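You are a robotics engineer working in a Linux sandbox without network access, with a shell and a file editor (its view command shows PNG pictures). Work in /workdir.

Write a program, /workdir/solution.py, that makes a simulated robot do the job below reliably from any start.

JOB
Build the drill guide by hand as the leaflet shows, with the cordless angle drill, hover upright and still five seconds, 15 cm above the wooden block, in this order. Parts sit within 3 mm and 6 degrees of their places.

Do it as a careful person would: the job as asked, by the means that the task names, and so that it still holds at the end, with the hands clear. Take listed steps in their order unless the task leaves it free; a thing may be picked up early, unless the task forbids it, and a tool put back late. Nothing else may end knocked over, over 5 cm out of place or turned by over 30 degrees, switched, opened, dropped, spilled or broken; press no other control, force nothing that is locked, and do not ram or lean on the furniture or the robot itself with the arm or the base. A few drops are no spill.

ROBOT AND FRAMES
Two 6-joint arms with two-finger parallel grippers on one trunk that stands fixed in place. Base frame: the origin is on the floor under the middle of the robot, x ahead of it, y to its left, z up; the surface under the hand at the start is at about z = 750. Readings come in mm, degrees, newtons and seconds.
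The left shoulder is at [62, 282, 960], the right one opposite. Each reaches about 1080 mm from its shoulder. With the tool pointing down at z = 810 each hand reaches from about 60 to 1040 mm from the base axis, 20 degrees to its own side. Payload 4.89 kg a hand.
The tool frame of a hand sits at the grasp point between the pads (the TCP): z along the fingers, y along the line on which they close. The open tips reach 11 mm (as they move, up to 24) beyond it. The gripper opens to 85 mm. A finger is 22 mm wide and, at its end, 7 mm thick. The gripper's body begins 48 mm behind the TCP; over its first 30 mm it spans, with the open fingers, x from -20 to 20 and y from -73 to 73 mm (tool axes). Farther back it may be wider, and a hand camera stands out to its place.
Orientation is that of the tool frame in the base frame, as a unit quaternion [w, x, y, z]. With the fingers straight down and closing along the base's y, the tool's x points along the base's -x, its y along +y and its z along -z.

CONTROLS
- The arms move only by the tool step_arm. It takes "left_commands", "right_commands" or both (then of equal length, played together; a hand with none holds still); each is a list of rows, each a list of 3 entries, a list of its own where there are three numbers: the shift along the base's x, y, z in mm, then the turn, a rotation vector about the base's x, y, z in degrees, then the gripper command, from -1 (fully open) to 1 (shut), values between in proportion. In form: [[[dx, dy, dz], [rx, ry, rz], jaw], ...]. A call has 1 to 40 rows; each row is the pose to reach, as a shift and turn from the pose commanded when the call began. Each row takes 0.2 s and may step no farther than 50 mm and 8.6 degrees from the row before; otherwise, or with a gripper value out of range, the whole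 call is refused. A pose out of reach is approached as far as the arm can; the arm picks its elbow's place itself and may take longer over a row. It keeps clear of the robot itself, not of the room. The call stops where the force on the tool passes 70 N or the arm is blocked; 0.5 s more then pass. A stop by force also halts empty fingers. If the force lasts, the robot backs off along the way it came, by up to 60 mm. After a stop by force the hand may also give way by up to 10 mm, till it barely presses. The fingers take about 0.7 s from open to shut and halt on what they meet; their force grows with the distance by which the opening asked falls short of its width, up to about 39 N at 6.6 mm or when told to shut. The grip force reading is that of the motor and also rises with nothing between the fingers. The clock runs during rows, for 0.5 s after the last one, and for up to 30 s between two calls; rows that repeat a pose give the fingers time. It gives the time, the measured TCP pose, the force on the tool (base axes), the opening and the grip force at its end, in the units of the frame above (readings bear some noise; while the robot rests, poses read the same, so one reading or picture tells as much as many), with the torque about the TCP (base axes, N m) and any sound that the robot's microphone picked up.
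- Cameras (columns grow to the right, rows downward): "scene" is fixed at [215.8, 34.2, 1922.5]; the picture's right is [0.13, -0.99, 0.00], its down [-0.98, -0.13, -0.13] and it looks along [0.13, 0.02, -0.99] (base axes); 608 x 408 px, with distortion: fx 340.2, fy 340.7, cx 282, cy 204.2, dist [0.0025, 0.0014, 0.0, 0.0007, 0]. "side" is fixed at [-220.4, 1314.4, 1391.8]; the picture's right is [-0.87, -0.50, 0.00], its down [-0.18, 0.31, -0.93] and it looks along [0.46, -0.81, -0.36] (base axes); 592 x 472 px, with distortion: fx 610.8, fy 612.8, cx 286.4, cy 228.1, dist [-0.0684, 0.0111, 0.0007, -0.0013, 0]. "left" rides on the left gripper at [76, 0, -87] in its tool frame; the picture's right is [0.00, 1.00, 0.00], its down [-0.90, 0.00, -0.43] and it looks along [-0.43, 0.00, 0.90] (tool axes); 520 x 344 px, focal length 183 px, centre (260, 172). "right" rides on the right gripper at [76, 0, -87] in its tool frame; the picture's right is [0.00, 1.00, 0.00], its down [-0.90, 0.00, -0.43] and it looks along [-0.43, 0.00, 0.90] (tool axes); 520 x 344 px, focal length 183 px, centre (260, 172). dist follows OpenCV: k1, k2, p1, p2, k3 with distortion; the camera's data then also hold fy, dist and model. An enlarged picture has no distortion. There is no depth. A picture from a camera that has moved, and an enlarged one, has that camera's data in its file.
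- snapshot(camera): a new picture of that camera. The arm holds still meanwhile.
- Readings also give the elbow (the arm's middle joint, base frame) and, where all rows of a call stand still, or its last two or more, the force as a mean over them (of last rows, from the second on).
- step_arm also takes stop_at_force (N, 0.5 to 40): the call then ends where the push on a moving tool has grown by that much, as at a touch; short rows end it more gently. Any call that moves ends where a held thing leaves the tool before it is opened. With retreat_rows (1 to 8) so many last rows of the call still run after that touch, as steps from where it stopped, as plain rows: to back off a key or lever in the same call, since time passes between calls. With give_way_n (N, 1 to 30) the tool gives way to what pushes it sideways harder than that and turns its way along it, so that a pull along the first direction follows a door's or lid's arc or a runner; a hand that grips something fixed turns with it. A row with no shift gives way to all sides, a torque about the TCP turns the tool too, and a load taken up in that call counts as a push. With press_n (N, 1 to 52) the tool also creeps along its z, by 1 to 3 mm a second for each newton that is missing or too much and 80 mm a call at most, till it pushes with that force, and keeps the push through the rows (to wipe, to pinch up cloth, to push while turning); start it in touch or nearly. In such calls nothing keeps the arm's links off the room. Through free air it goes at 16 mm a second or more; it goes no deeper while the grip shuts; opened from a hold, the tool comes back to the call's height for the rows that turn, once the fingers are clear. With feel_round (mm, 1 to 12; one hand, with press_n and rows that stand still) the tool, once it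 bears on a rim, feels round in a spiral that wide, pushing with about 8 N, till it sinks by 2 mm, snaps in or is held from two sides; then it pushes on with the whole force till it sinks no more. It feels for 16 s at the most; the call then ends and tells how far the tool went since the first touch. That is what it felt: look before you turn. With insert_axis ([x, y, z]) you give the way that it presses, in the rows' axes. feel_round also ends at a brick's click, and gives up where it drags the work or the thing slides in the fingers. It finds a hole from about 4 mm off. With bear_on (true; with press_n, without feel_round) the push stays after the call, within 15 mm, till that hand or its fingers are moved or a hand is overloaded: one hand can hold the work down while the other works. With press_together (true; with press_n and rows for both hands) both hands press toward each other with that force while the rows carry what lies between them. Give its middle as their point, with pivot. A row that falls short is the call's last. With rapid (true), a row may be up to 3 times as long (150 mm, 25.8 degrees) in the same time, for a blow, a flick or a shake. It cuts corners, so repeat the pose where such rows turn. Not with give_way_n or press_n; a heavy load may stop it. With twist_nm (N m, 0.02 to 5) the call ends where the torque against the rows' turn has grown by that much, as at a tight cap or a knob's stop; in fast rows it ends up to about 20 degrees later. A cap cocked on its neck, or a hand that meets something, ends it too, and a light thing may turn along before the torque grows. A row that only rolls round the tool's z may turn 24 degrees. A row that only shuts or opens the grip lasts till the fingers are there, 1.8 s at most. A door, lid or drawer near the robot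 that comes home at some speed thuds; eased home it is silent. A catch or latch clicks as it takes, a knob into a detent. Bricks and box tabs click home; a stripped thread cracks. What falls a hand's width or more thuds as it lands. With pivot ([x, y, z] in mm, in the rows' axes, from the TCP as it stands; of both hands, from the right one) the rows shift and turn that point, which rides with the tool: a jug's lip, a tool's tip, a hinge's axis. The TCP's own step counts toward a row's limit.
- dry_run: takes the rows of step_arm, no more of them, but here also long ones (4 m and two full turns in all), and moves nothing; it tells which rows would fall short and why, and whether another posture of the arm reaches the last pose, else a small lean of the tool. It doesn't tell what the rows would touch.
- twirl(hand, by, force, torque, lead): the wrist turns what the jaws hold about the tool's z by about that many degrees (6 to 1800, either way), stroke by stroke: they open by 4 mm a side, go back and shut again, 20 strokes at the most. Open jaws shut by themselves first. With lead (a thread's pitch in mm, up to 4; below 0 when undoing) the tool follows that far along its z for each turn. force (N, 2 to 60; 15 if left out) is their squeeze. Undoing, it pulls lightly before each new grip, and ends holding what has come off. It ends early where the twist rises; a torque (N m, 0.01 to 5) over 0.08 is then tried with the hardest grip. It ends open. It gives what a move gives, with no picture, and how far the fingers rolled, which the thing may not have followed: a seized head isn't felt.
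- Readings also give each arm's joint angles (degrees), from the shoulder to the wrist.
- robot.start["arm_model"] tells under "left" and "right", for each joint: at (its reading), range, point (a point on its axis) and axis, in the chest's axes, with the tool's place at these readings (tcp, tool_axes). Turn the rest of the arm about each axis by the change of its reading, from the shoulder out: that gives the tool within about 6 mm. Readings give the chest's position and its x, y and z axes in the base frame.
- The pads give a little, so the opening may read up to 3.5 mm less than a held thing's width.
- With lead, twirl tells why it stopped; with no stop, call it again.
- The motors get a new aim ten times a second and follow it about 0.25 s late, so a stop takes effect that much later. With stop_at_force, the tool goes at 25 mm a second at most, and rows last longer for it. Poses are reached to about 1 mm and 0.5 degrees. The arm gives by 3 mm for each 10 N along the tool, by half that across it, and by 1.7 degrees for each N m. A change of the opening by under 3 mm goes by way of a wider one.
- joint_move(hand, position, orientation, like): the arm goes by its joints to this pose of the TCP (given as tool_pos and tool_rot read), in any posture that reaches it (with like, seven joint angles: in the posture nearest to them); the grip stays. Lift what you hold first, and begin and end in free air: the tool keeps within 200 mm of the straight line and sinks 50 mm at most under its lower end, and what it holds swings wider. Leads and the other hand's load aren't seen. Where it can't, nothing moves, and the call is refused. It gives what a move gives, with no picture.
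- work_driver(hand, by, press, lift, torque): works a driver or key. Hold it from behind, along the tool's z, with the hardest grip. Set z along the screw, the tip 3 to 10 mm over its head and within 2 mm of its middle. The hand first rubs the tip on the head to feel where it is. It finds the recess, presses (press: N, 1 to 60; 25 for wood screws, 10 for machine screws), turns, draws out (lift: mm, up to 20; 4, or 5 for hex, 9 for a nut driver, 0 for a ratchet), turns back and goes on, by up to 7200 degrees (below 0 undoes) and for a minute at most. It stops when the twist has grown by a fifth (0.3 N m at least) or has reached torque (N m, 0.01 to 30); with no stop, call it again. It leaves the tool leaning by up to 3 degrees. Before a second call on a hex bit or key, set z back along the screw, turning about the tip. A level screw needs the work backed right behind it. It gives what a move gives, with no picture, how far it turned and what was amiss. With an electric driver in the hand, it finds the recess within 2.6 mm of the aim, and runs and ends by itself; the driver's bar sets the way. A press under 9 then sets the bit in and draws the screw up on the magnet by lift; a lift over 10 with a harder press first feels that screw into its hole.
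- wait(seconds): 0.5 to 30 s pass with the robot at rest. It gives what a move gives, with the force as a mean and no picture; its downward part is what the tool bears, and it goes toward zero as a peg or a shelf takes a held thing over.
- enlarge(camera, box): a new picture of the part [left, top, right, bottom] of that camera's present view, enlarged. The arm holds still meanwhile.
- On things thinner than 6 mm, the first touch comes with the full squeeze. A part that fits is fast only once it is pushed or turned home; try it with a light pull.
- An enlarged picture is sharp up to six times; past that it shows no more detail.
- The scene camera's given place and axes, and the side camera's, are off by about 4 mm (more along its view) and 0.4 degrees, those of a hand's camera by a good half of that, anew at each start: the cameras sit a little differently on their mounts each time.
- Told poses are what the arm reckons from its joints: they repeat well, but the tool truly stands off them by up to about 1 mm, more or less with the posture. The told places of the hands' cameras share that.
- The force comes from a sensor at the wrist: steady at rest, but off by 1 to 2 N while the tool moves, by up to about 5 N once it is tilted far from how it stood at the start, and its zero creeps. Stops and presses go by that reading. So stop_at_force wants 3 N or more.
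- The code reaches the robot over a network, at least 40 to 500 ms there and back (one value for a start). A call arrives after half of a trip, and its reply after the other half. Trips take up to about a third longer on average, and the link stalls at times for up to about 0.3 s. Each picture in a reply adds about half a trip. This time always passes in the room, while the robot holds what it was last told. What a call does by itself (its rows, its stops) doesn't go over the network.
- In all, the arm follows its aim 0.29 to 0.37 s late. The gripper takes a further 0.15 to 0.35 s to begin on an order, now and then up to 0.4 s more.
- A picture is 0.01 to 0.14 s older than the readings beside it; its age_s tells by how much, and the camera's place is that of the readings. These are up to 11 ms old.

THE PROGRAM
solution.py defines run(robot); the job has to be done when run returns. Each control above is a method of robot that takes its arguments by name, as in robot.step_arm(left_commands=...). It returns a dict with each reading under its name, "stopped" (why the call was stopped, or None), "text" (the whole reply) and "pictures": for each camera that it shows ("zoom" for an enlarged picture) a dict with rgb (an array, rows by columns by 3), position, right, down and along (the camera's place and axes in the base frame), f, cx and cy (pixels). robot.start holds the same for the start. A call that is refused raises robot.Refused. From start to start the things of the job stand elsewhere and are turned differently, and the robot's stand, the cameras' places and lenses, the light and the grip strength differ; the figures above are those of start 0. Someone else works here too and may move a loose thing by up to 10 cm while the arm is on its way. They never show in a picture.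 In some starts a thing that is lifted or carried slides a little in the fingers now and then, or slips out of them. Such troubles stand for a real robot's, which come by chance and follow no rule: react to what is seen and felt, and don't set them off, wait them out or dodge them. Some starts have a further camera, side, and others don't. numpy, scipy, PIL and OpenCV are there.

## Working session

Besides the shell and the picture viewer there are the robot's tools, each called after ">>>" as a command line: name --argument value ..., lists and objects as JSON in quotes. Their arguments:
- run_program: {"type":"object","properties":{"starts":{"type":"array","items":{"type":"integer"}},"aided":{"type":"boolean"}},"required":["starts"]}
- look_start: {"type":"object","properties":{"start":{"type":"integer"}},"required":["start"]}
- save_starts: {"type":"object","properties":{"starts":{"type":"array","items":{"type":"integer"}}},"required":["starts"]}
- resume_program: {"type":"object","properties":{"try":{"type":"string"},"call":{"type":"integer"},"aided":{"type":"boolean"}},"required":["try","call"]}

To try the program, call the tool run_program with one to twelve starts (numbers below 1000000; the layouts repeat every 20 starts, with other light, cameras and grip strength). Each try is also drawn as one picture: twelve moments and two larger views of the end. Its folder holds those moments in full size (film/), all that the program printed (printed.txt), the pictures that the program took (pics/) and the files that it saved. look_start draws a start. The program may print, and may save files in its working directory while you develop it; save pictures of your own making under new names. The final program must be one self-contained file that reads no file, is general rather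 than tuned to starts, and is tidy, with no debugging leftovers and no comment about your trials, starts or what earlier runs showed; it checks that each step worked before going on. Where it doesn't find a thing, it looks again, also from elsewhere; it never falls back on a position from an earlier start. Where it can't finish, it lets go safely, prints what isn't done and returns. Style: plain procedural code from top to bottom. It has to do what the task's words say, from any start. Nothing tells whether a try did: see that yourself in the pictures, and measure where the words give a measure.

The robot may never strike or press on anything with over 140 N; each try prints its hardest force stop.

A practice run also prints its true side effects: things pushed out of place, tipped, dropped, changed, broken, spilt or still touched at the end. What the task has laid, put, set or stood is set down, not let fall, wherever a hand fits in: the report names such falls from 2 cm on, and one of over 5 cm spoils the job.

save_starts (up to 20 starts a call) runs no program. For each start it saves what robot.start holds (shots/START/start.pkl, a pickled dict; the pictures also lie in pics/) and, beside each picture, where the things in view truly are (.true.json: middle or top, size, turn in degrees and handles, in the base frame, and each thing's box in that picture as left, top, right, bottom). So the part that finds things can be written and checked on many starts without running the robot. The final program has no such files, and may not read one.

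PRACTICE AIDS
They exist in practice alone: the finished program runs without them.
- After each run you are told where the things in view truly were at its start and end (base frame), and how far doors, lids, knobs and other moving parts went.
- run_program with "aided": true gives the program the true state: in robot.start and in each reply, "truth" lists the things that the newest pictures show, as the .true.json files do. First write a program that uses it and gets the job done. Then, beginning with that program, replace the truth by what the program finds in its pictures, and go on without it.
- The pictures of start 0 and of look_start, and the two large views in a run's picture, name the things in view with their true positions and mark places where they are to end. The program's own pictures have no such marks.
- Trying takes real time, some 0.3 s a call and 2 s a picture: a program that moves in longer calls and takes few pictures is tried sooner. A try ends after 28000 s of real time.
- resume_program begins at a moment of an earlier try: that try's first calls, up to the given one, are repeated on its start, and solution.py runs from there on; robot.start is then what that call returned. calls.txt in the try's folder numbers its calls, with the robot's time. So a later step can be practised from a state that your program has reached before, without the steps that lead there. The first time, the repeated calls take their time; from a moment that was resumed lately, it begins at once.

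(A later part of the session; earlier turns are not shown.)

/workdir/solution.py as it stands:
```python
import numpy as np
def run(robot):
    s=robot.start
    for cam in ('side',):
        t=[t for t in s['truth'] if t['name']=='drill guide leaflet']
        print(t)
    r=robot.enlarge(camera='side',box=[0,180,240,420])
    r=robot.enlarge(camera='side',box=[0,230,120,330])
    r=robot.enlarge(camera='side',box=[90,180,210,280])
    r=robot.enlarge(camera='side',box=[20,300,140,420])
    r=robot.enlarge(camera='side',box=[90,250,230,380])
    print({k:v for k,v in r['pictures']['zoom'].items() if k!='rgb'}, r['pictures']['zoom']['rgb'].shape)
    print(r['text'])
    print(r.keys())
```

>>> run_program --starts '[0]' --aided true

```text
start 0: the program ran to its end; ended at 1 s after 5 calls; force stops 0; side effects: none; picture: runs/002_start0/film.png
truly, at the start (base frame, mm): guide post middle [508.0, -100.0, 773.0], turned 77.0 degrees; guide post middle [611.0, 62.0, 799.0], turned -45.0 degrees; guide bar middle [323.0, -183.0, 779.0], turned 63.0 degrees; gold drill bushing middle [475.0, 55.0, 779.0], turned -26.0 degrees; black drill bushing middle [422.0, 88.0, 779.0], turned 149.0 degrees; gold drill bushing middle [465.0, -145.0, 779.0], turned -77.0 degrees; cordless angle drill middle [728.0, 12.0, 956.0], turned -65.0 degrees; wooden block middle [556.0, 208.0, 806.0], turned 90.0 degrees; gold drill bit middle [755.0, -45.0, 1074.0], turned -35.0 degrees; drill chuck middle [737.0, -6.0, 1074.0], turned to -0.0 degrees (shut 0.0, open 360.0); drill direction switch middle [725.0, 20.0, 974.0], slid to -0.0 (shut -5.0, open 5.0); bar clamp middle [424.0, 305.0, 681.0], turned 152.0 degrees; drill guide leaflet middle [569.0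, 572.0, 883.0], turned -92.0 degrees; guide parts board middle [385.0, -60.0, 781.0], turned -90.0 degrees
truly, at the end (base frame, mm): guide post middle [508.0, -100.0, 773.0], turned 77.0 degrees; guide post middle [611.0, 62.0, 799.0], turned -45.0 degrees; guide bar middle [323.0, -183.0, 779.0], turned 63.0 degrees; gold drill bushing middle [475.0, 55.0, 779.0], turned -26.0 degrees; black drill bushing middle [422.0, 88.0, 779.0], turned 149.0 degrees; gold drill bushing middle [465.0, -145.0, 779.0], turned -77.0 degrees; cordless angle drill middle [728.0, 12.0, 956.0], turned -65.0 degrees; wooden block middle [556.0, 208.0, 806.0], turned 90.0 degrees; gold drill bit middle [755.0, -45.0, 1074.0], turned -35.0 degrees; drill chuck middle [737.0, -6.0, 1074.0], turned to -0.0 degrees (shut 0.0, open 360.0); drill direction switch middle [725.0, 20.0, 974.0], slid to -0.0 (shut -5.0, open 5.0); bar clamp middle [424.0, 305.0, 681.0], turned 152.0 degrees; drill guide leaflet middle [569.0, 572.0, 883.0], turned -92.0 degrees; guide parts board middle [385.0, -60.0, 781.0], turned -90.0 degrees
truly, parts that move: drill chuck turns from 0 (shut) to 360 (open) degrees: -0 at the start, -0 to -0 on the way, -0 at the end; drill direction switch slides from -5 (shut) to 5 (open) mm: -0 at the start, -0 to -0 on the way, -0 at the end
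[{'name': 'drill guide leaflet', 'centre': [569.0, 572.0, 883.0], 'size': [420.0, 193.0, 265.0], 'yaw': -92.0, 'tilt': 0, 'foot_top_z': [750.0, 1015.0]}]
{'position': array([-220.4, 1314.4, 1391.8]), 'right': array([-0.8685, -0.4957,  0.    ]), 'down': array([-0.1786,  0.3128, -0.9329]), 'along': array([ 0.4624, -0.8102, -0.3602]), 'f': 2219.8, 'cx': 758.6, 'cy': -79.5, 'age_s': 0.044} (476, 592, 3)
3.63 times; it has an f, cx and cy of its own
dict_keys(['stopped', 'text', '3.63 times; it has an f, cx and cy of its own', 'truth', 'pictures'])
```

```bash
cd /workdir; ls -R runs/002_start0; python3 -c "
import cv2,glob,numpy as np
fs=sorted(glob.glob('runs/002_start0/pics/*zoom*.png'))
ims=[cv2.imread(f) for f in fs]
print([i.shape for i in ims])
ims=[cv2.resize(i,(888,714),interpolation=cv2.INTER_CUBIC) for i in ims]
cv2.imwrite('v/a.png',np.vstack([np.hstack(ims[1:3]),np.hstack(ims[3:5])]))
"
```

```text
runs/002_start0:
calls.txt
film
film.png
pics
printed.txt
solution.py

runs/002_start0/film:
00_0s.png
01_0s.png
02_0s.png
03_0s.png
04_0s.png
05_0s.png
06_1s.png
07_1s.png
08_1s.png
09_1s.png
10_1s.png
11_1s.png

runs/002_start0/pics:
000_left.json
000_left.png
000_right.json
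000_right.png
000_scene.json
000_scene.png
000_side.json
000_side.png
001_zoom.json
001_zoom.png
002_zoom.json
002_zoom.png
003_zoom.json
003_zoom.png
004_zoom.json
004_zoom.png
005_zoom.json
005_zoom.png
[(476, 592, 3), (476, 592, 3), (476, 592, 3), (476, 592, 3), (476, 592, 3)]
```

View /workdir/v/a.png

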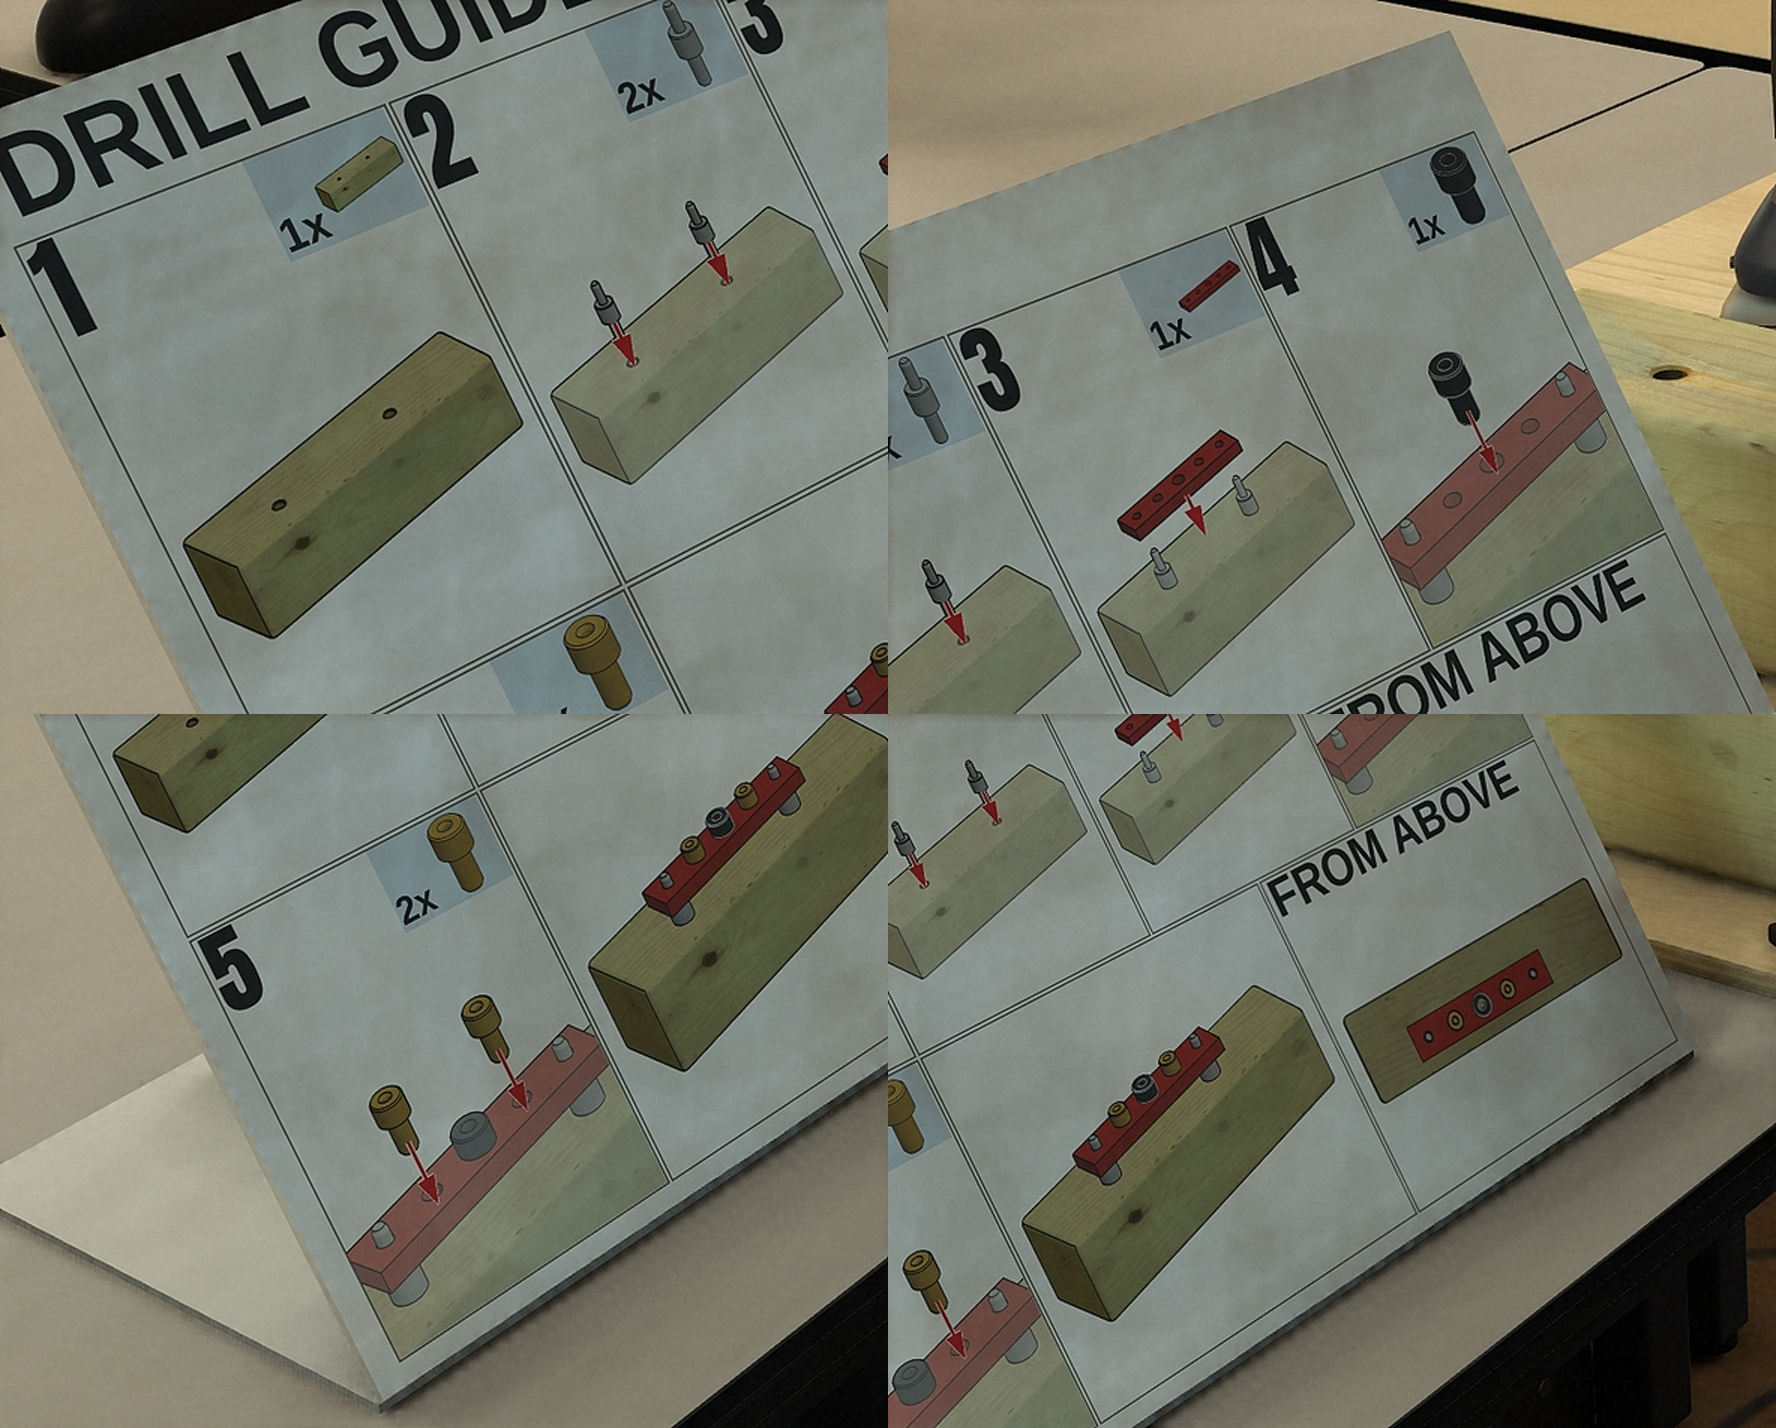

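```bash
cd /workdir; cat > base0.py <<'E'
import numpy as np, cv2, pickle, time
from scipy.spatial.transform import Rotation as Rot
S={}
def note(r):
    for k,v in r.items():
        if k not in('pictures','truth'): S[k]=v
    if r.get('truth'): S['truth']=r['truth']
    return r
def pose(h):
    w,x,y,z=S[h+'_tool_rot']
    return np.array(S[h+'_tool_pos'],float),Rot.from_quat([x,y,z,w]).as_matrix()
JAW={'left':-1.,'right':-1.}
def down(yaw=0,pitch=0):
    return (Rot.from_euler('z',yaw,degrees=True)*Rot.from_euler('y',180+pitch,degrees=True)).as_matrix()
def go(robot,h,p,R=None,jaw=None,step=45,**kw):
    if jaw is not None: JAW[h]=jaw
    p0,R0=pose(h)
    if R is None: R=R0
    d=np.array(p,float)-p0; rv=Rot.from_matrix(R@R0.T).as_rotvec(degrees=True)
    n=int(max(np.linalg.norm(d)/step,np.linalg.norm(rv)/8))+1
    rows=[[list(d*(i+1)/n),list(rv*(i+1)/n),JAW[h]] for i in range(n)]
    r=note(robot.step_arm(**{h+'_commands':rows},**kw))
    if r['stopped']: print('stopped',r['stopped'])
    return r
def proj(c,P):
    d=np.array(P,float)-c['position']; z=d@c['along']
    return np.array([c['cx']+c['f']*(d@c['right'])/z,c['cy']+c['f']*(d@c['down'])/z])
def zoom(robot,cam,c,P,k=6):
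    u,v=proj(c,P); H,W=c['rgb'].shape[:2]; w,h=W/k,H/k
    u=np.clip(u,w/2,W-w/2); v=np.clip(v,h/2,H-h/2)
    return robot.enlarge(camera=cam,box=[float(u-w/2),float(v-h/2),float(u+w/2),float(v+h/2)])
E
cat base0.py > solution.py; cat >> solution.py <<'E'
def run(robot):
    note(robot.start); T=robot.start['truth']
    P=robot.start['pictures']
    r=go(robot,'right',[400,-250,1100],down(0))
    print(r['text']); print(r.keys(), r['pictures'].keys())
    zoom(robot,'side',P['side'],[400,-250,1170],3)
    zoom(robot,'side',P['side'],[678,12,930],2.2)
    zoom(robot,'side',P['side'],[600,-100,790],6)
    zoom(robot,'side',P['side'],[335,-60,781],4)
    zoom(robot,'scene',P['scene'],[580,-80,781],6)
    zoom(robot,'scene',P['scene'],[335,-60,781],5)
    r=go(robot,'right',[600,-330,1000],down(90,-45))
    r=go(robot,'right',[639,-200,880],down(90,-50))
    print(r['text'])
    c=robot.snapshot(camera='right')['pictures']['right']
    print({k:v for k,v in c.items() if k!='rgb'})
    r=zoom(robot,'right',c,[639,-97,799],3.5); print(r['text'],{k:v for k,v in r['pictures']['zoom'].items() if k!='rgb'},r['pictures']['zoom']['rgb'].shape)
    zoom(robot,'right',c,[548,-85,779],6)
    zoom(robot,'right',c,[554,-170,779],4)
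E
```

```text
(no output)
```

>>> run_program --starts '[2]' --aided true

```text
start 2: the program ran to its end; ended at 11 s after 13 calls; force stops 0; side effects: none; picture: runs/003_start2/film.png
truly, at the start (base frame, mm): guide post middle [655.0, 124.0, 799.0], turned 40.0 degrees; guide post middle [639.0, -97.0, 799.0], turned 118.0 degrees; guide bar middle [313.0, -71.0, 785.0], turned 100.0 degrees; gold drill bushing middle [411.0, -217.0, 779.0], turned 175.0 degrees; black drill bushing middle [548.0, -85.0, 779.0], turned 39.0 degrees; gold drill bushing middle [554.0, -170.0, 779.0], turned 20.0 degrees; cordless angle drill middle [678.0, 12.0, 956.0], turned -65.0 degrees; wooden block middle [506.0, 208.0, 806.0], turned 90.0 degrees; gold drill bit middle [705.0, -45.0, 1074.0], turned -36.0 degrees; drill chuck middle [687.0, -6.0, 1074.0], turned to -0.0 degrees (shut 0.0, open 360.0); drill direction switch middle [675.0, 20.0, 974.0], slid to -0.0 (shut -5.0, open 5.0); drill trigger middle [680.0, 8.0, 941.0], slid to -0.0 (shut 0.0, open 7.0); plywood sheet middle [532.0, -9.0, 756.0], turned 90.0 degrees; two amp-hour battery pack middle [679.0, 10.0, 798.0], turned -65.0 degrees; guide parts board middle [335.0, -60.0, 781.0], turned -90.0 degrees; masking tape strip middle [752.0, 409.0, 750.0], turned 170.0 degrees
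truly, at the end (base frame, mm): guide post middle [655.0, 124.0, 799.0], turned 40.0 degrees; guide post middle [639.0, -97.0, 799.0], turned 118.0 degrees; guide bar middle [313.0, -71.0, 785.0], turned 100.0 degrees; gold drill bushing middle [411.0, -217.0, 779.0], turned 175.0 degrees; black drill bushing middle [548.0, -85.0, 779.0], turned 39.0 degrees; gold drill bushing middle [554.0, -170.0, 779.0], turned 20.0 degrees; cordless angle drill middle [678.0, 12.0, 956.0], turned -65.0 degrees; wooden block middle [506.0, 208.0, 806.0], turned 90.0 degrees; drill trigger middle [680.0, 8.0, 941.0], slid to -0.0 (shut 0.0, open 7.0); two amp-hour battery pack middle [679.0, 10.0, 798.0], turned -65.0 degrees; drill direction switch middle [675.0, 20.0, 974.0], slid to -0.0 (shut -5.0, open 5.0); plywood sheet middle [532.0, -9.0, 756.0], turned 90.0 degrees; gold drill bit middle [705.0, -45.0, 1074.0], turned -36.0 degrees; drill chuck middle [687.0, -6.0, 1074.0], turned to -0.0 degrees (shut 0.0, open 360.0); guide parts board middle [335.0, -60.0, 781.0], turned -90.0 degrees; masking tape strip middle [752.0, 409.0, 750.0], turned 170.0 degrees
truly, parts that move: drill chuck turns from 0 (shut) to 360 (open) degrees: -0 at the start, -0 to -0 on the way, -0 at the end; drill direction switch slides from -5 (shut) to 5 (open) mm: -0 at the start, -0 to -0 on the way, -0 at the end; drill trigger slides from 0 (shut) to 7 (open) mm: -0 at the start, -0 to -0 on the way, -0 at the end
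time: 1.6
left_tool_pos: [625.8, 245.1, 1102.4]
left_tool_rot: [0.0, 0.0, 1.0, 0.0]
left_force: [-0.2, -0.4, -0.4]
left_torque: [0.08, -0.02, 0.02]
left_grip_width: 85.2
left_gripper_force: 0.1
left_joint angles: [4.1, 11.7, 0.0, 83.0, 94.6, 90.0, 4.1]
left_elbow: [144.8, 407.0, 1376.1]
right_tool_pos: [400.2, -249.8, 1100.0]
right_tool_rot: [0.003, -0.001, 1.0, 0.002]
right_force: [0.0, 0.1, 0.0]
right_torque: [-0.01, 0.01, 0.01]
right_grip_width: 85.2
right_gripper_force: 0.1
right_joint angles: [5.9, -18.8, 0.0, 111.8, 93.4, 89.8, 5.8]
right_elbow: [-77.1, -427.0, 1362.0]
right joints allow a turn about the tool's z of: [170.0, -180.0]
chest position: [0.2, 0.1, 960.1]
chest axes: [[1.0, -0.0001, 0.0], [0.0001, 1.0, 0.0], [0.0, 0.0, 1.0]]
dict_keys(['stopped', 'text', 'time', 'left_tool_pos', 'left_tool_rot', 'left_force', 'left_torque', 'left_grip_width', 'left_gripper_force', 'left_joint angles', 'left_elbow', 'right_tool_pos', 'right_tool_rot', 'right_force', 'right_torque', 'right_grip_width', 'right_gripper_force', 'right_joint angles', 'right_elbow', "right joints allow a turn about the tool's z of", 'chest position', 'chest axes', 'truth', 'pictures']) dict_keys([])
time: 9.2
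left_tool_pos: [625.6, 245.5, 1102.6]
left_tool_rot: [0.0, 0.0, 1.0, 0.0]
left_force: [0.4, -0.1, -0.2]
left_torque: [0.03, 0.06, 0.01]
left_grip_width: 85.2
left_gripper_force: 0.1
left_joint angles: [4.1, 11.7, 0.0, 83.0, 94.6, 90.0, 4.1]
left_elbow: [144.8, 407.0, 1376.1]
right_tool_pos: [638.3, -199.4, 879.6]
right_tool_rot: [-0.298, 0.643, -0.639, -0.299]
right_force: [1.7, 1.0, -2.7]
right_torque: [0.22, 0.16, 0.22]
right_grip_width: 85.2
right_gripper_force: 0.0
right_joint angles: [-9.9, 27.2, 0.0, 108.8, 124.1, 41.1, -105.7]
right_elbow: [253.0, -446.1, 1338.0]
right joints allow a turn about the tool's z of: [280.0, -70.0]
chest position: [0.2, 0.2, 960.1]
chest axes: [[1.0, 0.0001, 0.0], [-0.0001, 1.0, 0.0], [0.0, 0.0, 1.0]]
{'position': array([ 638.8, -315.2,  877.6]), 'right': array([-1.    , -0.0045, -0.0035]), 'down': array([-0.0045,  0.2506,  0.9681]), 'along': array([-0.0034,  0.9681, -0.2506]), 'f': 183.4, 'cx': 260.0, 'cy': 172.0, 'age_s': 0.028}
3.50 times; it has an f, cx and cy of its own {'position': array([ 638.9, -315.4,  877.7]), 'right': array([-1.    , -0.0039, -0.004 ]), 'down': array([-0.0048,  0.2505,  0.9681]), 'along': array([-0.0027,  0.9681, -0.2506]), 'f': 641.8, 'cx': 262.4, 'cy': 231.5, 'age_s': 0.04} (344, 520, 3)
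```

```bash
cd /workdir; cat > tile.py <<'E'
import cv2,sys,numpy as np,os
def tile(ims,out='v/a.png',cols=3,w=600,names=None):
    L=[]
    h=max(int(w*i.shape[0]/i.shape[1]) for i in ims)
    for k,i in enumerate(ims):
        j=cv2.resize(i,(w,int(w*i.shape[0]/i.shape[1])),interpolation=cv2.INTER_CUBIC if w>i.shape[1] else cv2.INTER_AREA)
        if j.ndim==2: j=cv2.cvtColor(j,cv2.COLOR_GRAY2BGR)
        o=np.zeros((h,w,3),np.uint8); o[:j.shape[0]]=j
        if names: cv2.putText(o,str(names[k]),(4,16),0,.55,(0,0,0),3); cv2.putText(o,str(names[k]),(4,16),0,.55,(0,255,255),1)
        L.append(o)
    while len(L)%cols: L.append(np.zeros((h,w,3),np.uint8))
    cv2.imwrite(out,np.vstack([np.hstack(L[i:i+cols]) for i in range(0,len(L),cols)]))
if __name__=='__main__':
    cols,w=int(sys.argv[1]),int(sys.argv[2]); fs=sys.argv[3:]
    tile([cv2.imread(f) for f in fs],cols=cols,w=w,names=[os.path.basename(f)[:-4] for f in fs])
E
python3 tile.py 3 600 runs/003_start2/pics/*zoom.png; ls runs/003_start2/pics/; cat runs/003_start2/calls.txt | cut -c1-150
```

```text
000_left.json
000_left.png
000_right.json
000_right.png
000_scene.json
000_scene.png
000_side.json
000_side.png
002_zoom.json
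002_zoom.png
003_zoom.json
003_zoom.png
004_zoom.json
004_zoom.png
005_zoom.json
005_zoom.png
006_zoom.json
006_zoom.png
007_zoom.json
007_zoom.png
011_right.json
011_right.png
012_zoom.json
012_zoom.png
013_zoom.json
013_zoom.png
014_zoom.json
014_zoom.png
1 1.6 s step_arm
2 1.8 s enlarge
3 2.2 s enlarge
4 2.6 s enlarge
5 3.0 s enlarge
6 3.4 s enlarge
7 3.8 s enlarge
8 7.4 s step_arm
9 9.2 s step_arm
10 9.5 s snapshot
11 9.8 s enlarge
12 10.2 s enlarge
13 10.6 s enlarge
```

View /workdir/v/a.png

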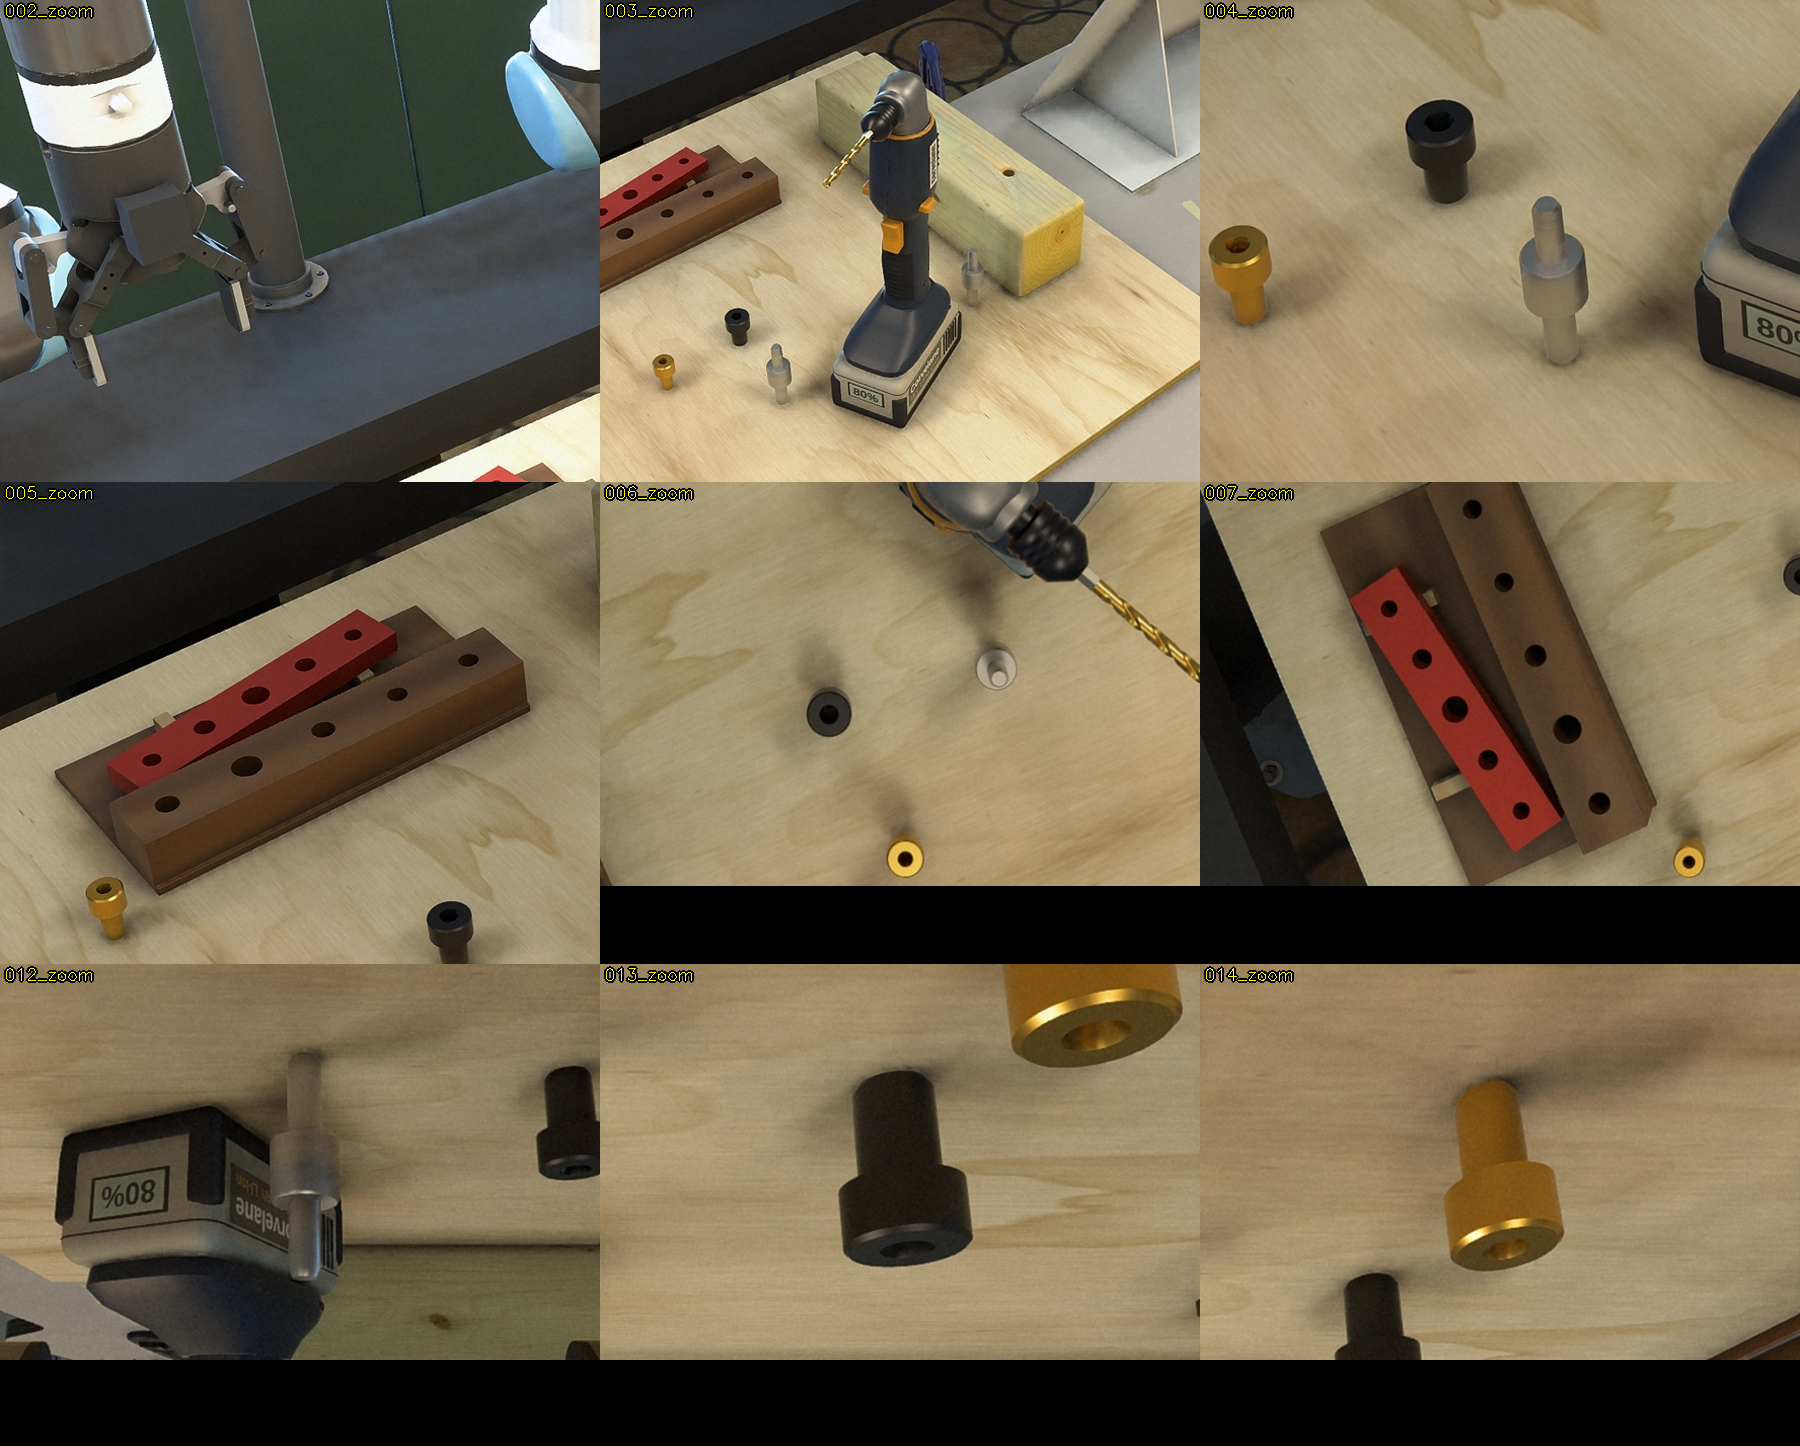

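```bash
cd /workdir; cat base0.py > solution.py; cat >> solution.py <<'E'
def run(robot):
    note(robot.start); T=robot.start['truth']
    P=robot.start['pictures']
    t0=time.time()
    # gripper seen from the other hand
    go(robot,'left',[450,150,1150],down(0))
    go(robot,'right',[450,-200,1240],down(90,-65))
    c=robot.snapshot(camera='right')['pictures']['right']
    zoom(robot,'right',c,[430,150,1230],3)
    go(robot,'left',[450,150,1150],down(0),jaw=0.5); print(S['left_grip_width'])
    zoom(robot,'right',c,[430,150,1190],5)
    go(robot,'left',[450,150,1150],down(90),jaw=0.5); print(S['left_grip_width'])
    zoom(robot,'right',c,[450,150,1210],4)
    go(robot,'left',[450,150,1150],down(90),jaw=0); print(S['left_grip_width'])
    zoom(robot,'right',c,[450,150,1210],4)
    go(robot,'left',[450,150,1150],down(90),jaw=-1); print(S['left_grip_width'])
    zoom(robot,'right',c,[450,150,1210],4)
    print(time.time()-t0)
    # drill from its side
    go(robot,'right',[450,-150,1100],down(25,-30))
    go(robot,'right',[450,-95,1000],down(25,-55))
    c=robot.snapshot(camera='right')['pictures']['right']
    zoom(robot,'right',c,[678,12,930],1.8)
    zoom(robot,'right',c,[678,12,1020],3)
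    zoom(robot,'right',c,[678,12,840],3)
    # block holes
    go(robot,'left',[500,208,960],down(0))
    c=robot.snapshot(camera='left')['pictures']['left']
    zoom(robot,'left',c,[431,208,851],6)
    zoom(robot,'left',c,[581,208,851],6)
    print(time.time()-t0)
E
```

```text
(no output)
```

>>> run_program --starts '[2]' --aided true

```text
start 2: the program ran to its end; ended at 27 s after 22 calls; force stops 0; side effects: none; picture: runs/004_start2/film.png
truly, at the start (base frame, mm): guide post middle [655.0, 124.0, 799.0], turned 40.0 degrees; guide post middle [639.0, -97.0, 799.0], turned 118.0 degrees; guide bar middle [313.0, -71.0, 785.0], turned 100.0 degrees; gold drill bushing middle [411.0, -217.0, 779.0], turned 175.0 degrees; black drill bushing middle [548.0, -85.0, 779.0], turned 39.0 degrees; gold drill bushing middle [554.0, -170.0, 779.0], turned 20.0 degrees; cordless angle drill middle [678.0, 12.0, 956.0], turned -65.0 degrees; wooden block middle [506.0, 208.0, 806.0], turned 90.0 degrees; gold drill bit middle [705.0, -45.0, 1074.0], turned -36.0 degrees; drill chuck middle [687.0, -6.0, 1074.0], turned to -0.0 degrees (shut 0.0, open 360.0); drill direction switch middle [675.0, 20.0, 974.0], slid to -0.0 (shut -5.0, open 5.0); drill trigger middle [680.0, 8.0, 941.0], slid to -0.0 (shut 0.0, open 7.0); plywood sheet middle [532.0, -9.0, 756.0], turned 90.0 degrees; two amp-hour battery pack middle [679.0, 10.0, 798.0], turned -65.0 degrees; guide parts board middle [335.0, -60.0, 781.0], turned -90.0 degrees; masking tape strip middle [752.0, 409.0, 750.0], turned 170.0 degrees
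truly, at the end (base frame, mm): guide post middle [655.0, 124.0, 799.0], turned 40.0 degrees; guide post middle [639.0, -97.0, 799.0], turned 118.0 degrees; guide bar middle [313.0, -71.0, 785.0], turned 100.0 degrees; gold drill bushing middle [411.0, -217.0, 779.0], turned 175.0 degrees; black drill bushing middle [548.0, -85.0, 779.0], turned 39.0 degrees; gold drill bushing middle [554.0, -170.0, 779.0], turned 20.0 degrees; cordless angle drill middle [678.0, 12.0, 956.0], turned -65.0 degrees; wooden block middle [506.0, 208.0, 806.0], turned 90.0 degrees; guide parts board middle [335.0, -60.0, 781.0], turned -90.0 degrees; bar clamp middle [374.0, 305.0, 681.0], turned 152.0 degrees; drill direction switch middle [675.0, 20.0, 974.0], slid to -0.0 (shut -5.0, open 5.0); drill trigger middle [680.0, 8.0, 941.0], slid to -0.0 (shut 0.0, open 7.0); drill chuck middle [687.0, -6.0, 1074.0], turned to -0.0 degrees (shut 0.0, open 360.0); gold drill bit middle [705.0, -45.0, 1074.0], turned -36.0 degrees; plywood sheet middle [532.0, -9.0, 756.0], turned 90.0 degrees; two amp-hour battery pack middle [679.0, 10.0, 798.0], turned -65.0 degrees
truly, parts that move: drill chuck turns from 0 (shut) to 360 (open) degrees: -0 at the start, -0 to -0 on the way, -0 at the end; drill direction switch slides from -5 (shut) to 5 (open) mm: -0 at the start, -0 to -0 on the way, -0 at the end; drill trigger slides from 0 (shut) to 7 (open) mm: -0 at the start, -0 to -0 on the way, -0 at the end
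21.6
21.6
42.3
84.8
10.170202493667603
18.106691598892212
```

```bash
cd /workdir; cat > grid.py <<'E'
import cv2,json,numpy as np,glob
from tile import tile
def load(f):
    c=json.load(open(f[:-4]+'.json'))
    for k in('position','right','down','along'): c[k]=np.array(c[k])
    c['rgb']=cv2.imread(f)[:,:,::-1].copy(); return c
def proj(c,P):
    d=np.array(P,float)-c['position']; z=d@c['along']
    return np.stack([c['cx']+c['f']*(d@c['right'])/z,c['cy']+c['f']*(d@c['down'])/z],-1)
def grid(c,o,a,b,ra,rb,st=20,k=1.7,gam=.6):
    im=cv2.resize((255*(c['rgb'][:,:,::-1]/255.)**gam).astype(np.uint8),None,fx=k,fy=k,interpolation=cv2.INTER_CUBIC)[::-1,::-1].copy()
    H,W=im.shape[:2]
    o,a,b=map(np.array,(o,a,b))
    pr=lambda s,t: tuple(int(x) for x in np.array([W,H])-proj(c,o+a*s+b*t)*k)
    for s in range(ra[0],ra[1]+1,st):
        for t in range(rb[0],rb[1]+1,st):
            cv2.circle(im,pr(s,t),1,(0,255,0) if s and t else (0,0,255),-1)
            if s==ra[0]: cv2.putText(im,str(t),pr(s,t),0,.35,(0,255,255))
            if t==rb[0]: cv2.putText(im,str(s),pr(s,t),0,.35,(0,255,255))
    return im
E
python3 -c "
from grid import *
fs=sorted(glob.glob('runs/004_start2/pics/*zoom.png')); C=[load(f) for f in fs]
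o=[450,150,1150]
ims=[grid(C[0],o,[-1,0,0],[0,0,1],(-80,140),(-20,200)),grid(C[1],o,[-1,0,0],[0,0,1],(-60,110),(-30,120),10),grid(C[2],o,[1,0,0],[0,0,1],(-90,90),(-30,150),10),grid(C[4],o,[1,0,0],[0,0,1],(-90,90),(-30,150),10)]
d=[np.cos(np.radians(-65)),np.sin(np.radians(-65)),0]
ims+=[grid(C[6],[679,10,762],d,[0,0,1],(-80,140),(140,340),10),grid(C[7],[679,10,762],d,[0,0,1],(-80,80),(0,180),10)]
tile(ims,cols=2,w=884)
"
```

```text
(no output)
```

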